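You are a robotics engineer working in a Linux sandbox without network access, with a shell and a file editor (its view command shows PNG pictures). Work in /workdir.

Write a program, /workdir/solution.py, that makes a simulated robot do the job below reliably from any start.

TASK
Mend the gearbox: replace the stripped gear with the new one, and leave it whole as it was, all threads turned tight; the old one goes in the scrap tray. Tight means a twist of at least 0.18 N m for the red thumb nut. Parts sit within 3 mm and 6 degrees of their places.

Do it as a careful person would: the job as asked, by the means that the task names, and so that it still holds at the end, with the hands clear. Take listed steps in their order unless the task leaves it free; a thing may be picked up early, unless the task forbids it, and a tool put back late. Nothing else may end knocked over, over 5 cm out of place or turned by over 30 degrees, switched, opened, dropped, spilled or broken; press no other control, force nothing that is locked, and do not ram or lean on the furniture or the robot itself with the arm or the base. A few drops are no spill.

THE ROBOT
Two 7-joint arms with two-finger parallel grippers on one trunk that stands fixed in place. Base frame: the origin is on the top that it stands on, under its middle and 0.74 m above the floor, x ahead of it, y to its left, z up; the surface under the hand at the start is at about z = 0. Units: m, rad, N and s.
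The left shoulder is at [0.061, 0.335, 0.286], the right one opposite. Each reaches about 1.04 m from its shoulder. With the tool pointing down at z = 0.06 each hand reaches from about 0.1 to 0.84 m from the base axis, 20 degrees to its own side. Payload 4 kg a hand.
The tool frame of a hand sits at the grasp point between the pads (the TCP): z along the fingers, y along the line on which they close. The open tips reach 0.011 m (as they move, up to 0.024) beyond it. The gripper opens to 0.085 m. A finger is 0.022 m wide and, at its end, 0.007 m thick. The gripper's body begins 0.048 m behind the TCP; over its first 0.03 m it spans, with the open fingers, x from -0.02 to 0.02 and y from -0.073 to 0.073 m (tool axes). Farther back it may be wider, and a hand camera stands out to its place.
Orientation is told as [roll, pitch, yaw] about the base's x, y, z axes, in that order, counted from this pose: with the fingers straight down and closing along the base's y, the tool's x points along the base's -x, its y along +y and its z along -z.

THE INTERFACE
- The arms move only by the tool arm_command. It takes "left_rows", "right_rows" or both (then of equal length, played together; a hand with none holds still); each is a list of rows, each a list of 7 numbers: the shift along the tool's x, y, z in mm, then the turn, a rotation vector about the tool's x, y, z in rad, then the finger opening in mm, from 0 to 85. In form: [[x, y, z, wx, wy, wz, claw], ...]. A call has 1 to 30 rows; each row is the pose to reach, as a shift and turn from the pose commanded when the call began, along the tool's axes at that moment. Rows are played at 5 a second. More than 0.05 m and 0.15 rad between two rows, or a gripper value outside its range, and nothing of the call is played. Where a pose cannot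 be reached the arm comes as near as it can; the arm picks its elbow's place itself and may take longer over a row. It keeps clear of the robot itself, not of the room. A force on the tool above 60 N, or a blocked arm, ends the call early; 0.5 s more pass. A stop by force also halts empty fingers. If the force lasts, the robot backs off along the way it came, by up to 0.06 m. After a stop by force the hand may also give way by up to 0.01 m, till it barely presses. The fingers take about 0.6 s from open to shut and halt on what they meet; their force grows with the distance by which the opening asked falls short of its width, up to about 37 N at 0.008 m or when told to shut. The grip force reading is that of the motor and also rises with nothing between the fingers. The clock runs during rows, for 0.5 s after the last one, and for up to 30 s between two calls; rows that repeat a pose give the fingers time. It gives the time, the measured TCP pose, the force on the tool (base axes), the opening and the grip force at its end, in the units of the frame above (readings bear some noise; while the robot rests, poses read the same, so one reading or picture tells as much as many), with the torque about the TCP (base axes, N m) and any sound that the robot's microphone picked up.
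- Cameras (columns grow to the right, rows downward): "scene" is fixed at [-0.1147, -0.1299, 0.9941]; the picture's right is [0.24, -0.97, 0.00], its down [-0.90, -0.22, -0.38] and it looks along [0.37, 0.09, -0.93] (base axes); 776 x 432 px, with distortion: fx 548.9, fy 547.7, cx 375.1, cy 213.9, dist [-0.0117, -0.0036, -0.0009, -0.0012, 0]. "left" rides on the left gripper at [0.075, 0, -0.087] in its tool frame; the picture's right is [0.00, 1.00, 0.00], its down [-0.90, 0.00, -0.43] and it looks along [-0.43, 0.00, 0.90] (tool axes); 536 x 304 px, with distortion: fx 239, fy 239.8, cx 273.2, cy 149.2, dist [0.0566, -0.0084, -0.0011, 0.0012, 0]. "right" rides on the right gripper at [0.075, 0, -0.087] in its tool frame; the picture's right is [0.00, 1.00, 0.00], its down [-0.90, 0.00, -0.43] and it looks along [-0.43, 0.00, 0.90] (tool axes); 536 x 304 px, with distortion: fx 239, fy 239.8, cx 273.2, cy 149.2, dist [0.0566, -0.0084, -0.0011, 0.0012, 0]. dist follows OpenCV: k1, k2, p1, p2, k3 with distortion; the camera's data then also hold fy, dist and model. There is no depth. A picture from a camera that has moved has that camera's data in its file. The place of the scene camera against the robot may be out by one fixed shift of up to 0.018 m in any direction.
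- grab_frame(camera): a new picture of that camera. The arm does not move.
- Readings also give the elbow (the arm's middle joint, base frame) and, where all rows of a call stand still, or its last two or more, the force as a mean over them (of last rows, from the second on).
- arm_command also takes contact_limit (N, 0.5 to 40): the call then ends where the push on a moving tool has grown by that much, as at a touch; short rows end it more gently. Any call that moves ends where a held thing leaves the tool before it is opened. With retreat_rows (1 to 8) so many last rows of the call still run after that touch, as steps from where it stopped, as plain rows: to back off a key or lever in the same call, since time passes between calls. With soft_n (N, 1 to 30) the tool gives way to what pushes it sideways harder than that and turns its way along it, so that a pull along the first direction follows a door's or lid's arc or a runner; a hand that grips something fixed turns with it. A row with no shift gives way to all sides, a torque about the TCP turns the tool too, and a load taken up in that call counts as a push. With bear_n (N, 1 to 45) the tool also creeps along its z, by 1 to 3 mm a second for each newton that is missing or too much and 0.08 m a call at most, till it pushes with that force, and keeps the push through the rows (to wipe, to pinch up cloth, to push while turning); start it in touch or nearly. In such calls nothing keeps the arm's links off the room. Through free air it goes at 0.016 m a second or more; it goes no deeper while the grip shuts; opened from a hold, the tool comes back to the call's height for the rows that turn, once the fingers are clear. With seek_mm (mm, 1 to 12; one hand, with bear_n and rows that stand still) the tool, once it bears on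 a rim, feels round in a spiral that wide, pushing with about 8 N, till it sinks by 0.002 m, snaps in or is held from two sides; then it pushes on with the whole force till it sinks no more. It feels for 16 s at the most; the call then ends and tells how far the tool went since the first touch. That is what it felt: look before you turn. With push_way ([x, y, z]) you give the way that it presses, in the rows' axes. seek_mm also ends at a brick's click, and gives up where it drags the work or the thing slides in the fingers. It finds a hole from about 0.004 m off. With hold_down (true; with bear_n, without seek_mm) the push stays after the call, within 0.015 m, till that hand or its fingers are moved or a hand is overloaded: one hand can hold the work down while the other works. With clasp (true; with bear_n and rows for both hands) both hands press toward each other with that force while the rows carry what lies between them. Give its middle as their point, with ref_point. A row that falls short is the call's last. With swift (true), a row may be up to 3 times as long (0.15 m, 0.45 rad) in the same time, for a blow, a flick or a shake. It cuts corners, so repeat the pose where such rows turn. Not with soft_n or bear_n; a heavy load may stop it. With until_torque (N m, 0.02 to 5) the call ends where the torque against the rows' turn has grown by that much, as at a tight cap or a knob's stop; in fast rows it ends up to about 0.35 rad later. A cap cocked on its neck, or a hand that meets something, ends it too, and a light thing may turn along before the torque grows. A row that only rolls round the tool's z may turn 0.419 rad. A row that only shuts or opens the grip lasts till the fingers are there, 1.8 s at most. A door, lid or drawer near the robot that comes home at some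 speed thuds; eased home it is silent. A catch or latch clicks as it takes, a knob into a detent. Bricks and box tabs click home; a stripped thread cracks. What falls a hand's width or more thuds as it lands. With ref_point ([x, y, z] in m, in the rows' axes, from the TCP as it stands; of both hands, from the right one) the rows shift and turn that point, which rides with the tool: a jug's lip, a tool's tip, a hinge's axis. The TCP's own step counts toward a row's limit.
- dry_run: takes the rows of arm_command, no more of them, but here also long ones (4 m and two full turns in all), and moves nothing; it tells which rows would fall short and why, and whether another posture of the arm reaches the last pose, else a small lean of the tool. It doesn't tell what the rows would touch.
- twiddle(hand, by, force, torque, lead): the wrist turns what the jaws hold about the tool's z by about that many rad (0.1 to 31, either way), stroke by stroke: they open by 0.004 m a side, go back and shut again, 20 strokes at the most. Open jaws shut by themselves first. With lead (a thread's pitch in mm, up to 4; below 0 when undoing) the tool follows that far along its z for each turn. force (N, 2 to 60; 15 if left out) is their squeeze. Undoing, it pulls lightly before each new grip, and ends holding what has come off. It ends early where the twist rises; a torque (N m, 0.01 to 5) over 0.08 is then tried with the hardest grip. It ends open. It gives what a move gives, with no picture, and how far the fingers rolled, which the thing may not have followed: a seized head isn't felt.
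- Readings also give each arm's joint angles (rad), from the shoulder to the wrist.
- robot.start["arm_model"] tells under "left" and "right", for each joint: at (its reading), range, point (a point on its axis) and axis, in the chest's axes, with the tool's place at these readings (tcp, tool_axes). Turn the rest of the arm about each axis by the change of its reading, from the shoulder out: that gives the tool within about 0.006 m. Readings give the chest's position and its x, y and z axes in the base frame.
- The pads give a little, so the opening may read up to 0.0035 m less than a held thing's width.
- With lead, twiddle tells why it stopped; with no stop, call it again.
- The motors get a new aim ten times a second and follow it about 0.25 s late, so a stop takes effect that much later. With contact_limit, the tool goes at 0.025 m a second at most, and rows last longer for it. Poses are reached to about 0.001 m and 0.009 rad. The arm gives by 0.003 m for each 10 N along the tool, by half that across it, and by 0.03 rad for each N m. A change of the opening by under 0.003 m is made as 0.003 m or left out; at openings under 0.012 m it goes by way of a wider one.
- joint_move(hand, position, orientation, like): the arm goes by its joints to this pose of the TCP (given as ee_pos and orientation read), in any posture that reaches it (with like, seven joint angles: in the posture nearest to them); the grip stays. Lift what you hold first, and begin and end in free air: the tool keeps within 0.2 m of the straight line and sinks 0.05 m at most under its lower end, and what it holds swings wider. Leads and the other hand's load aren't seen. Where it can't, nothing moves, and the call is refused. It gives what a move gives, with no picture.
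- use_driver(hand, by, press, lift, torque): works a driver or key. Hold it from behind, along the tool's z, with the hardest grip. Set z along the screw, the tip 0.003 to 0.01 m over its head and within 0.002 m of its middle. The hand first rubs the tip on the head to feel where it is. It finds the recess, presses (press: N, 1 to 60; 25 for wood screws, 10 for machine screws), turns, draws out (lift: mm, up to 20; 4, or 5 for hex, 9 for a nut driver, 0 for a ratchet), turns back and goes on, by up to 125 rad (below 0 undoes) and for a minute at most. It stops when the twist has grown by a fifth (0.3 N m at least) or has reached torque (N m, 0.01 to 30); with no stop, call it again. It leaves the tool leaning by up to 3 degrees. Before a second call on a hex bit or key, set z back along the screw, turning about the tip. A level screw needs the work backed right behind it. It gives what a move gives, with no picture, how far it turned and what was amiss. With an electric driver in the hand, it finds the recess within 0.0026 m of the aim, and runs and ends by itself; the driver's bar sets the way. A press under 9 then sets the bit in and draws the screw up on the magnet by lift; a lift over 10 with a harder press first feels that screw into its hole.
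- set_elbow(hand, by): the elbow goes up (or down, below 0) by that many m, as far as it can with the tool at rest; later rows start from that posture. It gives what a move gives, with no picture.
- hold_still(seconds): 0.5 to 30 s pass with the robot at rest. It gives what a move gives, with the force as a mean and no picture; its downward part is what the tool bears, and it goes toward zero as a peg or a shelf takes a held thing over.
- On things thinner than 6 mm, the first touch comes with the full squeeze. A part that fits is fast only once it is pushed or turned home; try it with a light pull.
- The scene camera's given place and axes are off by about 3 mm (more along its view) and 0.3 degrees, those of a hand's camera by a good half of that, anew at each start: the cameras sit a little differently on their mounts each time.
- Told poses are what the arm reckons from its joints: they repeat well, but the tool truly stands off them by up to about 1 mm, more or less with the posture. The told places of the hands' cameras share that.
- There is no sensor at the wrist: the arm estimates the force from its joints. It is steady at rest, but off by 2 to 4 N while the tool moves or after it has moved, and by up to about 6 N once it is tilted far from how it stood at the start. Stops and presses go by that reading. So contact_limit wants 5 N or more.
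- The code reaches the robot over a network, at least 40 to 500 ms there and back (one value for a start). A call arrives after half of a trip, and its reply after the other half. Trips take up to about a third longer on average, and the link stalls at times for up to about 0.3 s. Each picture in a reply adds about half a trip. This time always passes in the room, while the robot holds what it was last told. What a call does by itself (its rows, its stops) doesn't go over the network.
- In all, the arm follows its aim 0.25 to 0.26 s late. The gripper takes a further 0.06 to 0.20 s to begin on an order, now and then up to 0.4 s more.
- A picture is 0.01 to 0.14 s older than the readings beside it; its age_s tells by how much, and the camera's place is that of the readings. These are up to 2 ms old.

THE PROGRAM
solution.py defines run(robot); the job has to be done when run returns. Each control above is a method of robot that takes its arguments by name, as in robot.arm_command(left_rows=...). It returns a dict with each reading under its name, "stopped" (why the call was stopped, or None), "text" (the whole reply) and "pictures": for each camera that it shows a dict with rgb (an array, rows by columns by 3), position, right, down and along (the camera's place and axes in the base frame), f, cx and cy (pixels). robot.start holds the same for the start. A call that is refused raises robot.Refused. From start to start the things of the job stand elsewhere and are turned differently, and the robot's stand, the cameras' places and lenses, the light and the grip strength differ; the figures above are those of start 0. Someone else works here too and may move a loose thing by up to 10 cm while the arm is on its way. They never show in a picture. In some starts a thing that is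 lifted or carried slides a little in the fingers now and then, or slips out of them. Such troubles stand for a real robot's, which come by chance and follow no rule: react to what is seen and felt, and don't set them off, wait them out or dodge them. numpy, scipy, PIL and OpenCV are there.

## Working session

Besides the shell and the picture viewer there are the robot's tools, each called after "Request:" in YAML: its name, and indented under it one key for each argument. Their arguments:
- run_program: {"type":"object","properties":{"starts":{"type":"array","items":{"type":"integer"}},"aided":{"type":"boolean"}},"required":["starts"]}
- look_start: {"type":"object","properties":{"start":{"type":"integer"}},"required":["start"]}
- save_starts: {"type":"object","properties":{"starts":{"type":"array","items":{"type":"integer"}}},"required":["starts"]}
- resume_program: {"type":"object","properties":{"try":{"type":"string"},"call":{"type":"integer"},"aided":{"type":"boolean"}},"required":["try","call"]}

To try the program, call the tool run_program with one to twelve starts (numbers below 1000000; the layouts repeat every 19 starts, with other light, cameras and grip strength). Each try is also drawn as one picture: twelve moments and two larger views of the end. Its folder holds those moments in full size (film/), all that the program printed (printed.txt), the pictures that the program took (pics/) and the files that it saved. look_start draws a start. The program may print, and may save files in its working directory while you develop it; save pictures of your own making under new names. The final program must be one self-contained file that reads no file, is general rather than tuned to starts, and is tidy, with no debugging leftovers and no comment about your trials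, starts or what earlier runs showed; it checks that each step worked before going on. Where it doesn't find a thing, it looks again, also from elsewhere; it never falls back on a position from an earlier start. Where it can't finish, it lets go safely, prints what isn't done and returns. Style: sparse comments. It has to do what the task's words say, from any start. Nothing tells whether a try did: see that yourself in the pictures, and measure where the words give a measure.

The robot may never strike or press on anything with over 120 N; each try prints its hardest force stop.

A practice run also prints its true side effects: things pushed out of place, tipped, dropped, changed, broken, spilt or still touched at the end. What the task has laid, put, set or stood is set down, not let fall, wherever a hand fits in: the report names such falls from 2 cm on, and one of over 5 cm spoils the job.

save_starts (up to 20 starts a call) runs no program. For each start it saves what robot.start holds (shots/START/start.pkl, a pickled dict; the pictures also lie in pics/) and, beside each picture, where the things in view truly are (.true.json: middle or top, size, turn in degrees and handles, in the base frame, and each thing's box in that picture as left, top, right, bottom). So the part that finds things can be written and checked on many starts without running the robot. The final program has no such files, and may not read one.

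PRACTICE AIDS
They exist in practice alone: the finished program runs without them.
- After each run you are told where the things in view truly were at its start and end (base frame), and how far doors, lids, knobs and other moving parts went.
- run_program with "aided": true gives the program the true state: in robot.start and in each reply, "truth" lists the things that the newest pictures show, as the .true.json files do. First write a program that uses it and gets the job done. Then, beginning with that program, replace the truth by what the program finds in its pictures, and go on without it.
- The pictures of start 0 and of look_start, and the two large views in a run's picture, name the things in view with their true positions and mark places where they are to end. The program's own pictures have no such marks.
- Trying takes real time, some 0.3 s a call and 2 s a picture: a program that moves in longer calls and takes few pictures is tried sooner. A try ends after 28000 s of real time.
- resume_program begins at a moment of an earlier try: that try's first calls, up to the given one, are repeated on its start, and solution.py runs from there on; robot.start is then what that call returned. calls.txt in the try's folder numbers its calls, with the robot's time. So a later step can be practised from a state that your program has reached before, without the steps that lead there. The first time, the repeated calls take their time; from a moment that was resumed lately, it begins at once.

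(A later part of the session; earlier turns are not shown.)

```bash
cd /workdir; cat dev/p2.py; cat dev/wrap.py
```

```text
# ---------------------------------------------------------------- moving

def up(height):
    return np.array([0, 0, 0, height, 0])


def tool_axes(roll, pitch, yaw):
    return Rotation.from_euler('xyz', [roll, pitch, yaw]).as_matrix() @ np.diag([-1.0, 1.0, -1.0])


class Arm:
    """One arm. Rows count from the commanded pose, so that pose is tracked here."""

    def __init__(self, robot, side):
        self.robot, self.side = robot, side
        self.sign = 1 if side == 'left' else -1
        self.shoulder = np.array([0.06, 0.335 * self.sign])
        self.yaw = self.tilt = 0.0
        self.read(robot.start)
        self.claw = min(self.width, 0.085)
        self.aim, self.axes, self.doubt = self.at, self.at_axes, 1.0

    @property
    def pose(self):
        return np.array([*self.aim[:2], self.yaw, self.aim[2], self.tilt])

    def read(self, reply):
        self.at = np.array(reply[self.side + '_ee_pos'])
        self.at_axes = tool_axes(*reply[self.side + '_orientation'])
        self.width = reply[self.side + '_gripper_width']
        self.elbow = np.array(reply[self.side + '_elbow'])
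        self.twisted = abs(reply[self.side + '_joint angles'][4]) > 2.2

    def easy_yaw(self, xy):
        """The yaw at which the wrist is in the middle of its range."""
        offset = np.asarray(xy)[..., :2] - self.shoulder
        return np.arctan2(offset[..., 1], offset[..., 0]) + PI

    def reaches(self, poses):
        lean = WRIST * np.sin(poses[..., 4:5])
        wrist = poses[..., :2] + lean * np.stack([np.cos(poses[..., 2]), np.sin(poses[..., 2])], axis=-1)
        radius = np.linalg.norm(wrist - self.shoulder, axis=-1)
        over_table = (wrist[..., 0] < 0.5) & (wrist[..., 1] < 0.33 - 0.15 * poses[..., 4] ** 2)
        return over_table & (radius > 0.255) & (radius < 0.7) & (abs(poses[..., 2] - self.easy_yaw(wrist)) < 2.45)

    def easiest(self, poses):
        """The same hand poses, with the yaw counted from the middle of the wrist's range."""
        easy = self.easy_yaw(poses)
        return np.column_stack([poses[:, :2], easy + wrap(poses[:, 2] - easy), poses[:, 3:]])

    def play(self, rows, gripping=False, **options):
        """Plays rows; tells whether they ran to their end. gripping: the hand is held by something fixed."""
        rows = np.array(rows, float)
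        reply = self.robot.arm_command(**{self.side + '_rows': rows.tolist()}, **options)
        self.aim = self.aim + self.axes @ rows[-1, :3] / 1000
        self.axes = self.axes @ Rotation.from_rotvec(rows[-1, 3:6]).as_matrix()
        self.read(reply)
        short = not gripping and 'bear_n' not in options and np.linalg.norm(self.at - self.aim) > 0.005
        if reply['stopped'] or short or 'bear_n' in options:
            trust, self.doubt = 1.0, 4.0
        elif gripping:
            trust = 0.0
        else:
            trust = self.doubt / (self.doubt + 1)
            self.doubt = trust + 0.06
        self.aim = self.aim + trust * (self.at - self.aim)
        error = Rotation.from_matrix(self.at_axes @ self.axes.T).as_rotvec()
        self.axes = Rotation.from_rotvec(trust * error).as_matrix() @ self.axes
        self.yaw += wrap(bearing(-self.axes[:, 0]) - self.yaw)
        return not (reply['stopped'] or short)

    def path(self, poses, step):
        path = [self.pose]
        for pose in poses:
            gap = pose - path[-1]
            count = math.ceil(max(1, np.linalg.norm(gap[[0, 1, 3]]) / step, np.linalg.norm(gap[[2, 4]]) / 0.13))
            path += list(np.linspace(path[-1], pose, count + 1)[1:])
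        return path[1:]

    def rows(self, path):
        return [[*(self.axes.T @ (pose[[0, 1, 3]] - self.aim) * 1000),
                 *Rotation.from_matrix(self.axes.T @ tool_axes(0, pose[4], pose[2])).as_rotvec(), self.claw * 1000]
                for pose in path]

    def move(self, *poses, step=0.035, **options):
        path = self.path(poses, step)
        for first in range(0, len(path), 22):
            part = path[first:first + 22]
            done = self.play(self.rows(part), **options)
            self.tilt = part[-1][4] if done else round(math.asin(self.axes[2, 0]) / 0.065) * 0.065
            if not done:
                return False
        return True

    def raise_elbow(self):
        """Tilting the hand swings the elbow sideways, towards the wall or the leaflet; this brings it back up."""
        outward = (self.at - WRIST * self.at_axes[:, 2])[:2] - self.shoulder
        swing = (self.elbow[:2] - self.shoulder) @ heading(bearing(outward) + PI / 2)
        if not -0.1 < swing < (0.1 if self.elbow[1] < 0.24 else 0.025):
            self.read(self.robot.set_elbow(hand=self.side, by=0.3))

    def can_follow(self, poses):
        path = self.path(poses, 0.04)
        path = [path[i] for i in np.unique(np.linspace(0, len(path) - 1, 24).round().astype(int))]
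        rows = np.array(self.rows(path), float).tolist()
        return 'short' not in self.robot.dry_run(**{self.side + '_rows': rows})['text']

    def height(self, z):
        return self.pose + up(z - self.aim[2])

    def drawn_back(self, distance):
        return self.pose + distance * np.array([*(math.sin(self.tilt) * heading(self.yaw)), 0, math.cos(self.tilt), 0])

    def grip(self, claw, gripping=False):
        self.claw = claw
        self.play([[0, 0, 0, 0, 0, 0, claw * 1000]] * 2, gripping)

    def roll(self, angle, rate=0.4, lead=0.0, about=(0.0, 0.0), **options):
        """Turns about the tool's z (above 0: clockwise from above) through the point about, following a thread."""
        count = math.ceil(abs(angle) / rate)
        rows = [[0, 0, 0, 0, 0, 0, self.claw * 1000]]
        for turn in np.linspace(0, angle, count + 1)[1:]:
            shift = np.array([*about, 0]) - Rotation.from_rotvec([0, 0, turn]).apply([*about, 0])
            rows.append([*(shift[:2] * 1000), lead * 1000 * turn / (2 * PI), 0, 0, turn, self.claw * 1000])
        return self.play(rows, **options)

    def swivel(self, axes, point):
        """Turns the hand to the given tool axes about a point in the room."""
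        turn = Rotation.from_matrix(self.axes.T @ axes).as_rotvec()
        point = self.axes.T @ (point - self.aim) * 1000
        turns = np.linspace(0 * turn, turn, math.ceil(np.linalg.norm(turn) / 0.06) + 1)
        self.play([[*(point - Rotation.from_rotvec(each).apply(point)), *each, self.claw * 1000] for each in turns])
        self.raise_elbow()

    def lower(self, z, past=0.0, limit=8):
        """Goes straight down to z, or up to past beyond it, until it touches; tells how far over z it ended."""
        goal, stopped_at = self.height(z - past), []
        while not self.move(goal, step=0.003, contact_limit=limit):
            stopped_at.append(self.at[2])
            if self.at[2] < z + 0.0015 or len(stopped_at) > 5 or (
                    len(stopped_at) > 1 and stopped_at[-2] - stopped_at[-1] < 0.001):
                break
        return self.at[2] - z

    def press(self, force, **options):
        self.play([[0, 0, 0, 0, 0, 0, self.claw * 1000]] * 3, bear_n=force, **options)

    def comes_up(self):
        """A light pull on what is gripped: tells whether it is loose, and eases off again if it is not."""
        before = self.at[2]
        self.play([[0, 0, -mm, 0, 0, 0, self.claw * 1000] for mm in (2.5, 5, 5)], gripping=True)
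        if self.at[2] - before > 0.0025:
            return True
        self.play([[0, 0, 5, 0, 0, 0, self.claw * 1000]], gripping=True)
        return False

    def swing(self, x, y, yaw, z):
        """Goes high over the table to a pose, with the elbow up."""
        inward = self.aim[:2] - self.shoulder
        inward *= min(1, 0.4 / np.linalg.norm(inward))
        self.move(self.height(max(self.aim[2], 0.33)), np.array([*(self.shoulder + inward), self.yaw, z, 0]))
        easy = self.easy_yaw([x, y])
        like = [self.sign * (PI - easy), 0.2, 0, 1.5, 0, 1.45, self.sign * (easy - yaw)]
        try:
            self.read(self.robot.joint_move(hand=self.side, position=[x, y, z], orientation=[0, 0, yaw],
                                            like=[float(q) for q in like]))
            self.aim, self.axes, self.doubt, self.tilt = self.at, self.at_axes, 1.0, 0.0
            self.yaw = yaw + wrap(bearing(-self.axes[:, 0]) - yaw)
        except self.robot.Refused:
            self.move(np.array([x, y, yaw, z, 0]))
        if np.linalg.norm(self.at - [x, y, z]) > 0.03:
            raise Trouble(f'the {self.side} arm cannot get into position')


# ---------------------------------------------------------------- keeping clear

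def slab(x0, x1, half_width, z, spacing=0.011):
    counts = [math.ceil(size / spacing) + 1 for size in (x1 - x0, 2 * half_width)]
    return grid(np.linspace(x0, x1, counts[0]), np.linspace(-half_width, half_width, counts[1]), [z])


def hand_body(opening):
    """Points on the underside of the upright hand, from the TCP; the camera is on the -x side."""
    half = opening / 2
    return np.concatenate([
        slab(-0.011, 0.011, half + 0.008, -TIP), slab(-0.012, 0.012, half + 0.018, 0.006),
        slab(-0.019, 0.019, half + 0.034, 0.017, 0.014), slab(-0.02, 0.02, 0.064 + opening / 9, 0.04, 0.014),
        slab(-0.095, -0.05, 0.022, 0.066, 0.015), slab(0.045, 0.065, 0.02, 0.1, 0.02),
        slab(-0.085, -0.05, 0.047, 0.14, 0.025), circle(0.055, WRIST + 0.03, count=12)[0],
        *[circle(0.047, z, count=12)[0] for z in (0.078, 0.13, 0.18, 0.23, 0.28)]])


def block(pose, length, width, height, x=0.0):
    corners = grid([x - length / 2, x + length / 2], [-width / 2, width / 2], [0])[[0, 1, 3, 2]]
    return placed(corners, pose)[0, :, :2], height


def post(xy, radius, height):
    return circle(radius, 0)[0][:, :2] + xy[:2], height


def heap(points):
    return cv2.convexHull(points[:, :2].astype(np.float32))[:, 0], float(points[:, 2].max())


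class Bench:
    """What stands on the table, as named lists of (outline, height)."""
    CELL, CORNER, CELLS = 0.002, np.array([-0.25, -0.65]), (460, 580)
    MARGINS = (0.002, 0.005, 0.009, 0.014)

    def __init__(self):
        origin = np.zeros(3)
        self.blocks = {'robot': [post(origin, 0.046, 0.09), block(origin, 0.16, 0.056, 0.108),
                                 block(origin, 0.14, 0.05, 0.6, -0.04),
                                 *[post(np.array([0.06, y]), 0.05, 0.34) for y in (-0.331, 0.331)]]}

    def heights(self, margin, ignore):
        heights = np.zeros(self.CELLS, np.float32)
        blocks = [each for name, some in self.blocks.items() if name not in ignore for each in some]
        for outline, height in sorted(blocks, key=lambda each: each[1]):
            cv2.fillConvexPoly(heights, ((outline - self.CORNER) / self.CELL)[:, ::-1].round().astype(np.int32), height)
        size = 2 * round(margin / self.CELL) + 1
        return cv2.dilate(heights, cv2.getStructuringElement(cv2.MORPH_ELLIPSE, (size, size)))

    def floor(self, poses, body, margin, ignore=(), least=0.0):
        """The lowest height at each flat or hand pose at which the body keeps the margin and stays over least."""
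        heights, floors = np.maximum(self.heights(margin, ignore), least), []
        for some in np.array_split(poses, len(poses) // 1000 + 1):
            points = placed(tilted(body, some[:, 4:5]) if some.shape[1] == 5 else body, some)
            cell = ((points[..., :2] - self.CORNER) / self.CELL).round().astype(np.int32)
            under = heights[np.clip(cell[..., 0], 0, self.CELLS[0] - 1), np.clip(cell[..., 1], 0, self.CELLS[1] - 1)]
            floors.append((under - points[..., 2]).max(axis=1))
        return np.concatenate(floors)

    def room(self, poses, body, ignore=()):
        """The widest margin that the body keeps at each hand pose; 0 if it would touch."""
        return np.max([margin * (self.floor(poses, body, margin, ignore) <= poses[:, 3] + 1e-4)
                       for margin in self.MARGINS], axis=0)

    def route(self, arm, goal, body, ignore=()):
        """Hand poses from over the arm's pose to over the goal: low, yet above any loose thing."""
        start = arm.pose

        def legs(vias, count):
            share = np.linspace(0, 1, count)[None, :, None]
            vias = vias[:, None]
            return np.concatenate([start + (vias - start) * share, (vias + (goal - vias) * share)[:, 1:]], axis=1)

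        def profile(paths):
            flat = paths.reshape(-1, 5)
            ends = np.minimum(*[np.linalg.norm((flat - end) * [1, 1, 0.07, 0, 0.07], axis=1) for end in (start, goal)]) < 0.02
            need = np.empty(len(flat))
            for some, margin in (ends, 0.002), (~ends, 0.012):
                need[some] = self.floor(flat[some], body, margin, ignore, COVER_HEIGHT) + 0.008
            need = need.reshape(paths.shape[:2])
            need[:, 0], need[:, -1] = np.maximum(need[:, 0], start[3]), np.maximum(need[:, -1], goal[3])
            return np.minimum(np.maximum.accumulate(need, axis=1), np.maximum.accumulate(need[:, ::-1], axis=1)[:, ::-1])

        middle = (start + goal) / 2
        vias = middle[None]
        if np.linalg.norm(goal[:2] - start[:2]) > 0.015:
            others = grid(np.arange(0.05, 0.42, 0.035), np.arange(-0.3, 0.24, 0.035),
                          [start[2], middle[2], goal[2]], [0], np.unique([start[4], middle[4], goal[4]]))
            vias = np.concatenate([vias, others[arm.reaches(others)]])
        paths = legs(vias, 10)
        length = np.linalg.norm(np.diff(paths[..., :2], axis=1), axis=2).sum(axis=1)
        cost = length + 4 * profile(paths).mean(axis=1) + 0.5 * (~arm.reaches(paths)).sum(axis=1)
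        cost[0] -= 0.03
        via = vias[[np.argmin(cost)]]
        longest = max(np.linalg.norm((via[0] - end) * [1, 1, 0.16, 0, 0.16]) for end in (start, goal))
        path = legs(via, math.ceil(longest / 0.018) + 1)
        heights = np.pad(profile(path)[0], 1, 'edge')
        path[0, :, 3] = np.max([heights[:-2], heights[1:-1], heights[2:]], axis=0)
        return path[0]


# ---- development logging only
import time as _time, pickle as _pickle
np.set_printoptions(suppress=True, precision=4, linewidth=220)
_LOG = open('log.txt', 'w')
_S = {'t': 0, 'truth': [], 'n': 0, 'elbow': -1, 'reply': None}
def _log(*a):
    print('[%d %.0f]' % (_S['n'], _S['t']), *a, file=_LOG, flush=True)
def _truth(*keys):
    return [(t['name'][:7], t['centre'], t.get('yaw'), t.get('tilt')) for t in _S['truth'] if 'centre' in t and any(k in t['name'] for k in keys)]
class _Robot:
    def __init__(s, r): s._r = r; s.start = r.start; s.Refused = r.Refused
    def __getattr__(s, name):
        f = getattr(s._r, name)
        def g(**kw):
            _S['n'] += 1
            try: d = f(**kw)
            except s.Refused as e:
                _log('REFUSED', name, e); raise
            if 'time_s' in d: _S['t'] = d['time_s']
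            if name == 'grab_frame':
                _S['truth'] = d.get('truth', []); _S.setdefault('seen', []).extend(_truth('nut', 'new', 'cover', 'stripped'))
            if name == 'dry_run' and 'every row' not in d['text']: _log('dry:', d['text'][:200].replace('\n', ' | '))
            if d.get('left_elbow', [0, 0])[1] > 0.36: _log('ELBOW', d['left_elbow'], d['left_ee_pos'], d['left_orientation'])
            if 'left_elbow' in d: _S['elbow'] = max(_S['elbow'], d['left_elbow'][1]); _S['reply'] = d
            if name == 'arm_command':
                ex = ' | '.join(l for l in d['text'].split('\n') if not l.startswith(('right_', 'chest', 'left_', 'time_s', 'truth', 'head', 'left joints', 'right joints')))
                opts = {k: v for k, v in kw.items() if not k.endswith('rows')}
                if len(kw.get('left_rows', [])) == 29 and not opts: _log('FINISH tz', d['left_ft_torque'][2], 'grip', d['left_grip_force'], d['left_orientation'][2])
                if ex or opts: _log('  cmd', opts, d['left_ee_pos'], d['left_orientation'][2], 'f', d['left_contact_force'], 'tz', d['left_ft_torque'][2], 'w', d['left_gripper_width'], ex[:130])
            return d
        return g
def _wrap(cls, name, show=None):
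    f = getattr(cls, name)
    def g(self, *a, **k):
        t = _time.process_time()
        r = f(self, *a, **k)
        _log(name, *[x.part.name if isinstance(x, Hold) else getattr(x, 'name', x) for x in a if not callable(x) and (isinstance(x, Hold) or np.size(x) < 8)], '->', r if np.size(r) < 8 else '', show(self) if show else '', 'cpu %.1f' % (_time.process_time() - t))
        return r
    setattr(cls, name, g)
_fit = fit
def fit(views, shape, guess, span, *a, **k):
    p, s = _fit(views, shape, guess, span, *a, **k)
    near = [(n, np.round((p[:2] - c[:2]) * 1000, 1).tolist(), c[2], y, tl) for n, c, y, tl in _truth('gear', 'nut', 'tray') if np.linalg.norm(p[:2] - c[:2]) < 0.009]
    _log('  fit', shape[0][0], 'z %.4f' % shape[0][2][0, 2], p, 'score %.2f' % s, 'moved', np.round((p - guess)[:2] * 1000, 1), near)
    return p, s
for _n in ('free_place', 'tray_place', 'put_down', 'set_right', 'unscrew', 'start_nut', 'slide_on', 'find_old_gear', 'search_tray'):
    _wrap(Job, _n)
_wrap(Job, 'measure_gearbox', lambda j: (j.mount * 1000, j.studs.ravel(), j.box))
_wrap(Job, 'pick', lambda j: (j.arm.pose, j.arm.width))
_wrap(Job, 'hold_over', lambda j: j.held.offset)
def _after(j):
    if 'truth' in j.robot.start: j.look(); return _truth('nut', 'new', 'cover', 'stripped')
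_wrap(Job, 'tighten', _after)
_wrap(Job, 'let_go', _after)
_wrap(Arm, 'comes_up')
_wrap(Arm, 'lower')
_KEY = {'cover': 'gearbox', 'new gear': 'new gea', 'stripped gear': 'strippe'}
_hunt = Job.hunt
def _hunt2(self, part, views, middle, span, *a):
    t = _time.process_time(); p, s = _hunt(self, part, views, middle, span, *a)
    key = _KEY.get(part.name, 'red thu'); ax = axes_of(p)
    tr = sorted([x[1:] for x in _S.get('seen', [])[-14:] if x[0] == key], key=lambda x: np.linalg.norm(p[:3] - x[0]))
    _log('HUNT', 'wide' if np.max(span) > 0.1 else 'near', part.name, p[:3], 'lean %.0f' % np.degrees(np.arccos(ax[2, 2])), 'az %.0f' % np.degrees(bearing(ax[2])), 'score %.2f' % s, 'truth', tr[:1], 'err', np.round((p[:3] - tr[0][0]) * 1000, 1) if tr else None, 'cpu %.1f' % (_time.process_time() - t))
    if 'truth' in self.robot.start:
        _S['hunts'] = _S.get('hunts', 0) + 1
        _pickle.dump(dict(part=part.name, views=[(v.picture, np.isnan(v.mask)) for v in views], mount=self.mount, tint=self.tint, middle=np.array(middle), span=span, blocks=self.bench.blocks, truth=tr[:1], pose=p, score=s, not_at=a, parts=[(x.name, x.pose, x.astray) for x in self.parts]), open('hunt%02d.pkl' % _S['hunts'], 'wb'))
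    return p, s
Job.hunt = _hunt2
_ch = Job.choose_handhold
def _ch2(self, part, pose, *a):
    t = _time.process_time(); h = _ch(self, part, pose, *a); _log('HANDHOLD', part.name, h.pose, 'open %.3f' % h.opening, 'last', h.last_tilt, 'cost %.2f' % h.cost, 'failed', len(part.failed), 'cpu %.1f' % (_time.process_time() - t)); return h
Job.choose_handhold = _ch2
_sh = Job.stray_hold
def _sh2(self, *a):
    h = _sh(self, *a); _log('STRAY_HOLD w', self.arm.width, 'offset', h.offset, 'then', h.then.pose, h.then.last_tilt); return h
Job.stray_hold = _sh2
_way = Job.travel
def _travel(self, goal):
    _S['top'] = 0; _way(self, goal); _log('travel', goal, 'top %.3f' % _S['top'], 'elbow', _S['reply']['left_elbow'], 'j', _S['reply']['left_joint angles'][4:])
Job.travel = _travel
_go = Job.go
def _go2(self, *poses, **k):
    _S['top'] = max([_S.get('top', 0)] + [p[3] for p in poses]); _go(self, *poses, **k)
Job.go = _go2
_sw = Arm.swing
def _sw2(self, *a):
    if self.twisted: _log('MISHAP untwist', self.pose, _S['reply']['left_joint angles'])
    _sw(self, *a)
Arm.swing = _sw2
_minit = Mishap.__init__
Mishap.__init__ = lambda s, *a: (_log('MISHAP', *a), _minit(s, *a))[1]
_ins = Job.insist
def _ins2(self, what, step):
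    def st():
        try: return step()
        except Mishap as m: raise
        except Trouble as m: _log('TROUBLE', what, ':', m); raise
        except Exception:
            import traceback; traceback.print_exc(); _log(traceback.format_exc()); raise
    return _ins(self, what, st)
Job.insist = _ins2
_run = run
def run(robot):
    _run(_Robot(robot))
    print('elbow y max', _S['elbow'], 'cpu %.0f' % _time.process_time())
```

Request:
run_program:
  starts: [6,11,3,12,2,9,14,17]
  aided: true

```text
start 6: the program ran to its end; ended at 1047 s after 503 calls; force stops 0; side effects: none; picture: runs/041_start6/film.png
truly, at the start (base frame, m): steel pinion middle [0.19, -0.057, 0.024], turned -77.0 degrees; drive gear middle [0.19, -0.122, 0.024], turned -84.0 degrees; new gear middle [0.218, 0.131, 0.01], turned 72.0 degrees; gearbox cover middle [0.19, -0.095, 0.028], turned -90.0 degrees; red thumb nut middle [0.19, -0.027, 0.05], turned -90.0 degrees; red thumb nut middle [0.19, -0.163, 0.05], turned -90.0 degrees; stripped gear middle [0.19, -0.084, 0.024], turned -90.0 degrees; scrap tray top [0.246, -0.284, 0.004], turned -100.0 degrees; leaflet middle [0.455, -0.131, 0.133], turned -87.0 degrees; scrap tray middle [0.246, -0.284, 0.011], turned -100.0 degrees; leaflet middle [0.524, -0.705, 0.133], turned -90.0 degrees; red card box left lid wing middle [0.292, -0.608, 0.002], turned to 0.0 degrees (shut 90.0, open 0.0)
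truly, at the end (base frame, m): steel pinion middle [0.19, -0.057, 0.024], turned -77.0 degrees; drive gear middle [0.19, -0.123, 0.024], turned -85.0 degrees; new gear middle [0.19, -0.084, 0.024], turned 24.0 degrees; gearbox cover middle [0.19, -0.096, 0.027], turned -90.0 degrees; red thumb nut middle [0.19, -0.027, 0.05], turned -51.0 degrees; red thumb nut middle [0.19, -0.163, 0.05], turned -76.0 degrees; stripped gear middle [0.245, -0.275, 0.014], turned -105.0 degrees; scrap tray top [0.247, -0.285, 0.004], turned -100.0 degrees; leaflet middle [0.455, -0.131, 0.133], turned -87.0 degrees; red card box back wall middle [0.213, -0.705, 0.002], turned to -0.0 degrees (shut 90.0, open 0.0); red card box lid middle [0.29, -0.705, 0.002], turned to -0.0 degrees (shut 90.0, open 0.0); red card box middle [0.131, -0.705, 0.002], turned -90.0 degrees; red card box left back ear middle [0.212, -0.598, 0.002], turned to 0.0 degrees (shut 90.0, open 0.0); red card box right back ear middle [0.212, -0.812, 0.002], turned to 0.0 degrees (shut 90.0, open 0.0); red card box left lid wing middle [0.292, -0.608, 0.002], turned to 0.0 degrees (shut 90.0, open 0.0); red card box right lid wing middle [0.292, -0.802, 0.002], turned to 0.0 degrees (shut 90.0, open 0.0)
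truly, parts that move: red card box left lid wing turns from 90 (shut) to 0 (open) degrees: 0 at the start, 0 to 0 on the way, 0 at the end; red card box back wall turns from 90 (shut) to 0 (open) degrees: -0 at the start, -0 to -0 on the way, -0 at the end; red card box lid turns from 90 (shut) to 0 (open) degrees: -0 at the start, -0 to -0 on the way, -0 at the end; red card box left back ear turns from 90 (shut) to 0 (open) degrees: 0 at the start, 0 to 0 on the way, 0 at the end; red card box right back ear turns from 90 (shut) to 0 (open) degrees: 0 at the start, 0 to 0 on the way, 0 at the end; red card box right lid wing turns from 90 (shut) to 0 (open) degrees: 0 at the start, 0 to 0 on the way, 0 at the end; red card box left side turns from 90 (shut) to 0 (open) degrees: 0 at the start, 0 to 0 on the way, 0 at the end; red card box left front ear turns from 90 (shut) to 0 (open) degrees: -0 at the start, -0 to -0 on the way, -0 at the end
test drop; trying again
the cover is not where it was; trying again
The gearbox is mended.
elbow y max 0.3479 cpu 34

start 11: the program ran to its end; ended at 1210 s after 660 calls; force stops 0; side effects: none; picture: runs/041_start11/film.png
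truly, at the start (base frame, m): steel pinion middle [0.14, -0.007, 0.024], turned -77.0 degrees; drive gear middle [0.14, -0.072, 0.024], turned -84.0 degrees; new gear middle [0.261, 0.122, 0.01], turned 145.0 degrees; gearbox cover middle [0.14, -0.045, 0.028], turned -90.0 degrees; red thumb nut middle [0.14, 0.023, 0.05], turned -90.0 degrees; red thumb nut middle [0.14, -0.113, 0.05], turned -90.0 degrees; stripped gear middle [0.14, -0.034, 0.024], turned -90.0 degrees; scrap tray top [-0.001, -0.197, 0.004], turned -79.0 degrees; leaflet middle [0.303, -0.158, 0.133], turned -91.0 degrees; leaflet middle [0.474, -0.655, 0.133], turned -90.0 degrees; gear pack middle [0.157, -0.44, 0.01], turned 7.0 degrees; red card box left lid wing middle [0.242, -0.558, 0.002], turned to 0.0 degrees (shut 90.0, open 0.0); red card box lid flap middle [0.312, -0.655, 0.002], turned to 0.0 degrees (shut 90.0, open 0.0); red card box left back ear middle [0.162, -0.548, 0.002], turned to 0.0 degrees (shut 90.0, open 0.0)
truly, at the end (base frame, m): steel pinion middle [0.14, -0.007, 0.024], turned -93.0 degrees; drive gear middle [0.14, -0.072, 0.024], turned -91.0 degrees; new gear middle [0.14, -0.034, 0.024], turned 21.0 degrees; gearbox cover middle [0.139, -0.045, 0.027], turned -90.0 degrees; red thumb nut middle [0.14, 0.023, 0.05], turned -144.0 degrees; red thumb nut middle [0.14, -0.113, 0.05], turned -116.0 degrees; stripped gear middle [0.005, -0.202, 0.014], turned -155.0 degrees; scrap tray top [-0.001, -0.197, 0.004], turned -79.0 degrees; leaflet middle [0.303, -0.158, 0.133], turned -91.0 degrees; red card box lid middle [0.24, -0.655, 0.002], turned to -0.0 degrees (shut 90.0, open 0.0); red card box right lid wing middle [0.242, -0.752, 0.002], turned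 to 0.0 degrees (shut 90.0, open 0.0); leaflet middle [0.474, -0.655, 0.133], turned -90.0 degrees; red card box back wall middle [0.163, -0.655, 0.002], turned to -0.0 degrees (shut 90.0, open 0.0); red card box right back ear middle [0.162, -0.762, 0.002], turned to 0.0 degrees (shut 90.0, open 0.0); red card box lid flap middle [0.312, -0.655, 0.002], turned to 0.0 degrees (shut 90.0, open 0.0); red card box left lid wing middle [0.242, -0.558, 0.002], turned to 0.0 degrees (shut 90.0, open 0.0)
truly, parts that move: red card box left lid wing turns from 90 (shut) to 0 (open) degrees: 0 at the start, 0 to 0 on the way, 0 at the end; red card box lid flap turns from 90 (shut) to 0 (open) degrees: 0 at the start, 0 to 0 on the way, 0 at the end; red card box left back ear turns from 90 (shut) to 0 (open) degrees: 0 at the start, 0 to 0 on the way, 0 at the end; red card box lid turns from 90 (shut) to 0 (open) degrees: -0 at the start, -0 to -0 on the way, -0 at the end; red card box right lid wing turns from 90 (shut) to 0 (open) degrees: 0 at the start, 0 to 0 on the way, 0 at the end; red card box back wall turns from 90 (shut) to 0 (open) degrees: -0 at the start, -0 to -0 on the way, -0 at the end; red card box right back ear turns from 90 (shut) to 0 (open) degrees: 0 at the start, 0 to 0 on the way, 0 at the end; red card box left side turns from 90 (shut) to 0 (open) degrees: 0 at the start, 0 to 0 on the way, 0 at the end
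test drop; trying again
test drop; trying again
test drop; trying again
test drop; trying again
the cover does not go on; trying again
The gearbox is mended.
elbow y max 0.3501 cpu 58

start 3: the program ran to its end; ended at 1518 s after 886 calls; force stops 0; side effects: none; picture: runs/041_start3/film.png
truly, at the start (base frame, m): steel pinion middle [0.14, -0.007, 0.024], turned -77.0 degrees; drive gear middle [0.14, -0.072, 0.024], turned -84.0 degrees; new gear middle [0.226, -0.08, 0.01], turned -94.0 degrees; gearbox cover middle [0.14, -0.045, 0.028], turned -90.0 degrees; red thumb nut middle [0.14, 0.023, 0.05], turned -90.0 degrees; red thumb nut middle [0.14, -0.113, 0.05], turned -90.0 degrees; stripped gear middle [0.14, -0.034, 0.024], turned -90.0 degrees; scrap tray top [0.022, -0.186, 0.004], turned -124.0 degrees; leaflet middle [0.474, -0.655, 0.133], turned -90.0 degrees; leaflet middle [0.388, -0.049, 0.133], turned -83.0 degrees; red card box lid flap middle [0.312, -0.655, 0.002], turned to 0.0 degrees (shut 90.0, open 0.0); red card box left lid wing middle [0.242, -0.558, 0.002], turned to 0.0 degrees (shut 90.0, open 0.0); red card box lid middle [0.24, -0.655, 0.002], turned to -0.0 degrees (shut 90.0, open 0.0)
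truly, at the end (base frame, m): steel pinion middle [0.14, -0.007, 0.024], turned -72.0 degrees; drive gear middle [0.14, -0.072, 0.024], turned -81.0 degrees; new gear middle [0.14, -0.034, 0.024], turned -31.0 degrees; gearbox cover middle [0.14, -0.045, 0.027], turned -90.0 degrees; red thumb nut middle [0.14, 0.023, 0.05], turned -91.0 degrees; red thumb nut middle [0.14, -0.113, 0.05], turned 39.0 degrees; stripped gear middle [0.025, -0.19, 0.014], turned -165.0 degrees; scrap tray top [0.021, -0.185, 0.004], turned -123.0 degrees; leaflet middle [0.388, -0.049, 0.133], turned -83.0 degrees; red card box lid middle [0.24, -0.655, 0.002], turned to -0.0 degrees (shut 90.0, open 0.0); red card box right lid wing middle [0.242, -0.752, 0.002], turned to 0.0 degrees (shut 90.0, open 0.0); leaflet middle [0.474, -0.655, 0.133], turned -90.0 degrees; red card box back wall middle [0.163, -0.655, 0.002], turned to -0.0 degrees (shut 90.0, open 0.0); red card box right back ear middle [0.162, -0.762, 0.002], turned to 0.0 degrees (shut 90.0, open 0.0); red card box lid flap middle [0.312, -0.655, 0.002], turned to 0.0 degrees (shut 90.0, open 0.0); red card box left lid wing middle [0.242, -0.558, 0.002], turned to 0.0 degrees (shut 90.0, open 0.0)
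truly, parts that move: red card box lid flap turns from 90 (shut) to 0 (open) degrees: 0 at the start, 0 to 0 on the way, 0 at the end; red card box left lid wing turns from 90 (shut) to 0 (open) degrees: 0 at the start, 0 to 0 on the way, 0 at the end; red card box lid turns from 90 (shut) to 0 (open) degrees: -0 at the start, -0 to -0 on the way, -0 at the end; red card box right back ear turns from 90 (shut) to 0 (open) degrees: 0 at the start, 0 to 0 on the way, 0 at the end; red card box right side turns from 90 (shut) to 0 (open) degrees: 0 at the start, 0 to 0 on the way, 0 at the end; red card box left side turns from 90 (shut) to 0 (open) degrees: 0 at the start, 0 to 0 on the way, 0 at the end; red card box left front ear turns from 90 (shut) to 0 (open) degrees: -0 at the start, -0 to -0 on the way, -0 at the end; red card box left back ear turns from 90 (shut) to 0 (open) degrees: 0 at the start, 0 to 0 on the way, 0 at the end
the first nut slipped out; trying again
something is in the way of the second nut; trying again
something is in the way of the cover; trying again
the new gear is not where it was; trying again
the first nut slipped out; trying again
test drop; trying again
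test drop; trying again
test drop; trying again
The gearbox is mended.
elbow y max 0.3501 cpu 76

start 12: the program ran to its end; ended at 1260 s after 673 calls; force stops 0; side effects: none; picture: runs/041_start12/film.png
truly, at the start (base frame, m): steel pinion middle [0.14, -0.007, 0.024], turned -77.0 degrees; drive gear middle [0.14, -0.072, 0.024], turned -84.0 degrees; gearbox cover middle [0.14, -0.045, 0.028], turned -90.0 degrees; red thumb nut middle [0.14, 0.023, 0.05], turned -90.0 degrees; red thumb nut middle [0.14, -0.113, 0.05], turned -90.0 degrees; stripped gear middle [0.14, -0.034, 0.024], turned -90.0 degrees; scrap tray top [-0.003, -0.153, 0.004], turned -128.0 degrees; leaflet middle [0.304, -0.137, 0.133], turned -88.0 degrees
truly, at the end (base frame, m): steel pinion middle [0.14, -0.007, 0.024], turned -77.0 degrees; drive gear middle [0.14, -0.072, 0.024], turned -85.0 degrees; new gear middle [0.14, -0.035, 0.024], turned -125.0 degrees; gearbox cover middle [0.14, -0.045, 0.027], turned -90.0 degrees; red thumb nut middle [0.14, 0.023, 0.05], turned -56.0 degrees; red thumb nut middle [0.14, -0.113, 0.05], turned -74.0 degrees; stripped gear middle [-0.002, -0.162, 0.016], turned 161.0 degrees; scrap tray top [-0.003, -0.158, 0.004], turned -128.0 degrees; leaflet middle [0.304, -0.137, 0.133], turned -88.0 degrees; red card box lid middle [0.24, -0.655, 0.002], turned to -0.0 degrees (shut 90.0, open 0.0); red card box right lid wing middle [0.242, -0.752, 0.002], turned to 0.0 degrees (shut 90.0, open 0.0); leaflet middle [0.474, -0.655, 0.133], turned -90.0 degrees; red card box back wall middle [0.163, -0.655, 0.002], turned to -0.0 degrees (shut 90.0, open 0.0); red card box right back ear middle [0.162,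 -0.762, 0.002], turned to 0.0 degrees (shut 90.0, open 0.0); red card box lid flap middle [0.312, -0.655, 0.002], turned to 0.0 degrees (shut 90.0, open 0.0); red card box left lid wing middle [0.242, -0.558, 0.002], turned to 0.0 degrees (shut 90.0, open 0.0)
truly, parts that move: red card box lid turns from 90 (shut) to 0 (open) degrees: -0 at the start, -0 to -0 on the way, -0 at the end; red card box back wall turns from 90 (shut) to 0 (open) degrees: -0 at the start, -0 to -0 on the way, -0 at the end; red card box lid flap turns from 90 (shut) to 0 (open) degrees: 0 at the start, 0 to 0 on the way, 0 at the end; red card box left lid wing turns from 90 (shut) to 0 (open) degrees: 0 at the start, 0 to 0 on the way, 0 at the end; red card box left back ear turns from 90 (shut) to 0 (open) degrees: 0 at the start, 0 to 0 on the way, 0 at the end; red card box left side turns from 90 (shut) to 0 (open) degrees: 0 at the start, 0 to 0 on the way, 0 at the end; red card box left front ear turns from 90 (shut) to 0 (open) degrees: -0 at the start, -0 to -0 on the way, -0 at the end; red card box right lid wing turns from 90 (shut) to 0 (open) degrees: 0 at the start, 0 to 0 on the way, 0 at the end
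test drop; trying again
test drop; trying again
test drop; trying again
test drop; trying again
The gearbox is mended.
elbow y max 0.3491 cpu 58

start 2: the program ran to its end; ended at 1401 s after 633 calls; force stops 0; side effects: none; picture: runs/041_start2/film.png
truly, at the start (base frame, m): steel pinion middle [0.19, -0.057, 0.024], turned -77.0 degrees; drive gear middle [0.19, -0.122, 0.024], turned -84.0 degrees; new gear middle [0.258, -0.114, 0.01], turned -82.0 degrees; gearbox cover middle [0.19, -0.095, 0.028], turned -90.0 degrees; red thumb nut middle [0.19, -0.027, 0.05], turned -90.0 degrees; red thumb nut middle [0.19, -0.163, 0.05], turned -90.0 degrees; stripped gear middle [0.19, -0.084, 0.024], turned -90.0 degrees; scrap tray top [0.205, -0.268, 0.004], turned -3.0 degrees; leaflet middle [0.425, -0.182, 0.133], turned -100.0 degrees; leaflet middle [0.524, -0.705, 0.133], turned -90.0 degrees; red card box left lid wing middle [0.292, -0.608, 0.002], turned to 0.0 degrees (shut 90.0, open 0.0); gear pack middle [0.207, -0.49, 0.01], turned 7.0 degrees; red card box lid flap middle [0.362, -0.705, 0.002], turned to 0.0 degrees (shut 90.0, open 0.0); red card box left back ear middle [0.212, -0.598, 0.002], turned to 0.0 degrees (shut 90.0, open 0.0); red card box lid middle [0.29, -0.705, 0.002], turned to -0.0 degrees (shut 90.0, open 0.0); red card box back wall middle [0.213, -0.705, 0.002], turned to -0.0 degrees (shut 90.0, open 0.0)
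truly, at the end (base frame, m): steel pinion middle [0.19, -0.057, 0.024], turned -72.0 degrees; drive gear middle [0.19, -0.123, 0.024], turned -83.0 degrees; new gear middle [0.19, -0.085, 0.024], turned -170.0 degrees; gearbox cover middle [0.19, -0.096, 0.027], turned -90.0 degrees; red thumb nut middle [0.19, -0.163, 0.05], turned -136.0 degrees; stripped gear middle [0.209, -0.275, 0.014], turned -41.0 degrees; scrap tray top [0.205, -0.268, 0.004], turned -3.0 degrees; red card box back wall middle [0.213, -0.705, 0.002], turned to -0.0 degrees (shut 90.0, open 0.0); leaflet middle [0.425, -0.182, 0.133], turned -100.0 degrees; red card box lid middle [0.29, -0.705, 0.002], turned to -0.0 degrees (shut 90.0, open 0.0); red card box middle [0.13, -0.705, 0.002], turned -90.0 degrees; red card box left back ear middle [0.212, -0.598, 0.002], turned to 0.0 degrees (shut 90.0, open 0.0); red card box right back ear middle [0.212, -0.812, 0.002], turned to 0.0 degrees (shut 90.0, open 0.0); red card box left lid wing middle [0.292, -0.608, 0.002], turned to 0.0 degrees (shut 90.0, open 0.0); red card box right lid wing middle [0.292, -0.802, 0.002], turned to 0.0 degrees (shut 90.0, open 0.0); red card box left side middle [0.13, -0.598, 0.002], turned to 0.0 degrees (shut 90.0, open 0.0)
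truly, parts that move: red card box left lid wing turns from 90 (shut) to 0 (open) degrees: 0 at the start, 0 to 0 on the way, 0 at the end; red card box lid flap turns from 90 (shut) to 0 (open) degrees: 0 at the start, 0 to 0 on the way, 0 at the end; red card box left back ear turns from 90 (shut) to 0 (open) degrees: 0 at the start, 0 to 0 on the way, 0 at the end; red card box lid turns from 90 (shut) to 0 (open) degrees: -0 at the start, -0 to -0 on the way, -0 at the end; red card box back wall turns from 90 (shut) to 0 (open) degrees: -0 at the start, -0 to -0 on the way, -0 at the end; red card box right back ear turns from 90 (shut) to 0 (open) degrees: 0 at the start, 0 to 0 on the way, 0 at the end; red card box right lid wing turns from 90 (shut) to 0 (open) degrees: 0 at the start, 0 to 0 on the way, 0 at the end; red card box left side turns from 90 (shut) to 0 (open) degrees: 0 at the start, 0 to 0 on the way, 0 at the end
test drop; trying again
test drop; trying again
test drop; trying again
test drop; trying again
the cover slipped out; trying again
The gearbox is mended.
elbow y max 0.349 cpu 63

start 9: the program ran to its end; ended at 869 s after 501 calls; force stops 0; side effects: none; picture: runs/041_start9/film.png
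truly, at the start (base frame, m): steel pinion middle [0.14, -0.007, 0.024], turned -77.0 degrees; drive gear middle [0.14, -0.072, 0.024], turned -84.0 degrees; new gear middle [0.138, 0.17, 0.01], turned -93.0 degrees; gearbox cover middle [0.14, -0.045, 0.028], turned -90.0 degrees; red thumb nut middle [0.14, 0.023, 0.05], turned -90.0 degrees; red thumb nut middle [0.14, -0.113, 0.05], turned -90.0 degrees; stripped gear middle [0.14, -0.034, 0.024], turned -90.0 degrees; scrap tray top [0.059, -0.199, 0.004], turned -92.0 degrees; leaflet middle [0.358, -0.006, 0.133], turned -82.0 degrees
truly, at the end (base frame, m): steel pinion middle [0.14, -0.007, 0.024], turned -78.0 degrees; drive gear middle [0.14, -0.072, 0.024], turned -90.0 degrees; new gear middle [0.138, 0.17, 0.01], turned -93.0 degrees; gearbox cover middle [0.219, -0.19, 0.016], turned -105.0 degrees; red thumb nut middle [0.159, 0.08, 0.008], turned -109.0 degrees; red thumb nut middle [0.21, -0.084, 0.008], turned -82.0 degrees; stripped gear middle [0.14, -0.034, 0.024], turned -86.0 degrees; scrap tray top [0.059, -0.199, 0.004], turned -92.0 degrees; leaflet middle [0.358, -0.006, 0.133], turned -82.0 degrees; red card box lid middle [0.24, -0.655, 0.002], turned to -0.0 degrees (shut 90.0, open 0.0); red card box right lid wing middle [0.242, -0.752, 0.002], turned to 0.0 degrees (shut 90.0, open 0.0); leaflet middle [0.474, -0.655, 0.133], turned -90.0 degrees; red card box back wall middle [0.163, -0.655, 0.002], turned to -0.0 degrees (shut 90.0, open 0.0); red card box right back ear middle [0.162, -0.762, 0.002], turned to 0.0 degrees (shut 90.0, open 0.0); red card box lid flap middle [0.312, -0.655, 0.002], turned to 0.0 degrees (shut 90.0, open 0.0); red card box left lid wing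 middle [0.242, -0.558, 0.002], turned to 0.0 degrees (shut 90.0, open 0.0)
truly, parts that move: red card box lid turns from 90 (shut) to 0 (open) degrees: -0 at the start, -0 to -0 on the way, -0 at the end; red card box right lid wing turns from 90 (shut) to 0 (open) degrees: 0 at the start, 0 to 0 on the way, 0 at the end; red card box back wall turns from 90 (shut) to 0 (open) degrees: -0 at the start, -0 to -0 on the way, -0 at the end; red card box right back ear turns from 90 (shut) to 0 (open) degrees: 0 at the start, 0 to 0 on the way, 0 at the end; red card box lid flap turns from 90 (shut) to 0 (open) degrees: 0 at the start, 0 to 0 on the way, 0 at the end; red card box left lid wing turns from 90 (shut) to 0 (open) degrees: 0 at the start, 0 to 0 on the way, 0 at the end; red card box left back ear turns from 90 (shut) to 0 (open) degrees: 0 at the start, 0 to 0 on the way, 0 at the end; red card box left side turns from 90 (shut) to 0 (open) degrees: 0 at the start, 0 to 0 on the way, 0 at the end
test drop; trying again
test drop; trying again
Stopped: the cover cannot be stood upright. Not done: taking the cover off, finding the stripped gear, scrapping the stripped gear, fitting the new gear, putting the cover on, tightening the first nut, tightening the second nut.
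elbow y max 0.346 cpu 104

start 14: the program ran to its end; ended at 1097 s after 579 calls; force stops 0; side effects: none; picture: runs/041_start14/film.png
truly, at the start (base frame, m): drive gear middle [0.19, -0.122, 0.024], turned -84.0 degrees; gearbox cover middle [0.19, -0.095, 0.028], turned -90.0 degrees; red thumb nut middle [0.19, -0.027, 0.05], turned -90.0 degrees; red thumb nut middle [0.19, -0.163, 0.05], turned -90.0 degrees; scrap tray top [0.211, -0.278, 0.004], turned 32.0 degrees; leaflet middle [0.524, -0.705, 0.133], turned -90.0 degrees; leaflet middle [0.423, -0.183, 0.133], turned -86.0 degrees; red card box lid flap middle [0.362, -0.705, 0.002], turned to 0.0 degrees (shut 90.0, open 0.0); red card box left lid wing middle [0.292, -0.608, 0.002], turned to 0.0 degrees (shut 90.0, open 0.0); red card box lid middle [0.29, -0.705, 0.002], turned to -0.0 degrees (shut 90.0, open 0.0); red card box left back ear middle [0.212, -0.598, 0.002], turned to 0.0 degrees (shut 90.0, open 0.0); red card box back wall middle [0.213, -0.705, 0.002], turned to -0.0 degrees (shut 90.0, open 0.0); red card box right lid wing middle [0.292, -0.802, 0.002], turned to 0.0 degrees (shut 90.0, open 0.0); red card box left side middle [0.131, -0.598, 0.002], turned to 0.0 degrees (shut 90.0, open 0.0)
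truly, at the end (base frame, m): steel pinion middle [0.19, -0.057, 0.024], turned -74.0 degrees; drive gear middle [0.19, -0.123, 0.024], turned -84.0 degrees; new gear middle [0.19, -0.084, 0.024], turned 56.0 degrees; gearbox cover middle [0.19, -0.095, 0.027], turned -90.0 degrees; red thumb nut middle [0.19, -0.027, 0.05], turned -58.0 degrees; red thumb nut middle [0.19, -0.163, 0.05], turned -160.0 degrees; stripped gear middle [0.213, -0.283, 0.014], turned -98.0 degrees; scrap tray top [0.211, -0.278, 0.004], turned 32.0 degrees; red card box back wall middle [0.213, -0.705, 0.002], turned to -0.0 degrees (shut 90.0, open 0.0); leaflet middle [0.423, -0.183, 0.133], turned -86.0 degrees; red card box lid middle [0.29, -0.705, 0.002], turned to -0.0 degrees (shut 90.0, open 0.0); red card box middle [0.131, -0.705, 0.002], turned -90.0 degrees; red card box left back ear middle [0.212, -0.598, 0.002], turned to 0.0 degrees (shut 90.0, open 0.0); red card box right back ear middle [0.212, -0.812, 0.002], turned to 0.0 degrees (shut 90.0, open 0.0); red card box left lid wing middle [0.292, -0.608, 0.002], turned to 0.0 degrees (shut 90.0, open 0.0); red card box right lid wing middle [0.292, -0.802, 0.002], turned to 0.0 degrees (shut 90.0, open 0.0)
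truly, parts that move: red card box lid flap turns from 90 (shut) to 0 (open) degrees: 0 at the start, 0 to 0 on the way, 0 at the end; red card box left lid wing turns from 90 (shut) to 0 (open) degrees: 0 at the start, 0 to 0 on the way, 0 at the end; red card box lid turns from 90 (shut) to 0 (open) degrees: -0 at the start, -0 to -0 on the way, -0 at the end; red card box left back ear turns from 90 (shut) to 0 (open) degrees: 0 at the start, 0 to 0 on the way, 0 at the end; red card box back wall turns from 90 (shut) to 0 (open) degrees: -0 at the start, -0 to -0 on the way, -0 at the end; red card box right lid wing turns from 90 (shut) to 0 (open) degrees: 0 at the start, 0 to 0 on the way, 0 at the end; red card box left side turns from 90 (shut) to 0 (open) degrees: 0 at the start, 0 to 0 on the way, 0 at the end; red card box right back ear turns from 90 (shut) to 0 (open) degrees: 0 at the start, 0 to 0 on the way, 0 at the end
test drop; trying again
test drop; trying again
test drop; trying again
The gearbox is mended.
elbow y max 0.3458 cpu 44

start 17: the program ran to its end; ended at 1236 s after 551 calls; force stops 0; side effects: none; picture: runs/041_start17/film.png
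truly, at the start (base frame, m): steel pinion middle [0.19, -0.057, 0.024], turned -77.0 degrees; drive gear middle [0.19, -0.122, 0.024], turned -84.0 degrees; new gear middle [0.11, -0.024, 0.01], turned 153.0 degrees; gearbox cover middle [0.19, -0.095, 0.028], turned -90.0 degrees; red thumb nut middle [0.19, -0.027, 0.05], turned -90.0 degrees; red thumb nut middle [0.19, -0.163, 0.05], turned -90.0 degrees; stripped gear middle [0.19, -0.084, 0.024], turned -90.0 degrees; scrap tray top [0.172, -0.277, 0.004], turned -84.0 degrees; leaflet middle [0.445, -0.079, 0.133], turned -108.0 degrees; leaflet middle [0.524, -0.705, 0.133], turned -90.0 degrees; red card box left lid wing middle [0.292, -0.608, 0.002], turned to 0.0 degrees (shut 90.0, open 0.0); red card box lid flap middle [0.362, -0.705, 0.002], turned to 0.0 degrees (shut 90.0, open 0.0); red card box left back ear middle [0.212, -0.598, 0.002], turned to 0.0 degrees (shut 90.0, open 0.0); red card box lid middle [0.29, -0.705, 0.002], turned to -0.0 degrees (shut 90.0, open 0.0); scrap tray middle [0.172, -0.277, 0.011], turned -84.0 degrees; red card box back wall middle [0.213, -0.705, 0.002], turned to -0.0 degrees (shut 90.0, open 0.0)
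truly, at the end (base frame, m): steel pinion middle [0.19, -0.057, 0.024], turned -76.0 degrees; drive gear middle [0.19, -0.122, 0.024], turned -82.0 degrees; new gear middle [0.19, -0.084, 0.024], turned 86.0 degrees; gearbox cover middle [0.19, -0.096, 0.027], turned -90.0 degrees; red thumb nut middle [0.19, -0.027, 0.05], turned -59.0 degrees; red thumb nut middle [0.19, -0.163, 0.05], turned -114.0 degrees; stripped gear middle [0.173, -0.28, 0.014], turned 20.0 degrees; scrap tray top [0.173, -0.278, 0.004], turned -84.0 degrees; leaflet middle [0.445, -0.079, 0.133], turned -108.0 degrees; red card box back wall middle [0.213, -0.705, 0.002], turned to -0.0 degrees (shut 90.0, open 0.0); red card box lid middle [0.29, -0.705, 0.002], turned to -0.0 degrees (shut 90.0, open 0.0); red card box middle [0.131, -0.705, 0.002], turned -90.0 degrees; red card box left back ear middle [0.212, -0.598, 0.002], turned to 0.0 degrees (shut 90.0, open 0.0); red card box right back ear middle [0.212, -0.812, 0.002], turned to 0.0 degrees (shut 90.0, open 0.0); red card box left lid wing middle [0.292, -0.608, 0.002], turned to 0.0 degrees (shut 90.0, open 0.0); red card box right lid wing middle [0.292, -0.802, 0.002], turned to 0.0 degrees (shut 90.0, open 0.0)
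truly, parts that move: red card box left lid wing turns from 90 (shut) to 0 (open) degrees: 0 at the start, 0 to 0 on the way, 0 at the end; red card box lid flap turns from 90 (shut) to 0 (open) degrees: 0 at the start, 0 to 0 on the way, 0 at the end; red card box left back ear turns from 90 (shut) to 0 (open) degrees: 0 at the start, 0 to 0 on the way, 0 at the end; red card box lid turns from 90 (shut) to 0 (open) degrees: -0 at the start, -0 to -0 on the way, -0 at the end; red card box back wall turns from 90 (shut) to 0 (open) degrees: -0 at the start, -0 to -0 on the way, -0 at the end; red card box right lid wing turns from 90 (shut) to 0 (open) degrees: 0 at the start, 0 to 0 on the way, 0 at the end; red card box left side turns from 90 (shut) to 0 (open) degrees: 0 at the start, 0 to 0 on the way, 0 at the end; red card box left front ear turns from 90 (shut) to 0 (open) degrees: -0 at the start, -0 to -0 on the way, -0 at the end
test drop; trying again
test drop; trying again
test drop; trying again
test drop; trying again
The gearbox is mended.
elbow y max 0.3469 cpu 39
```

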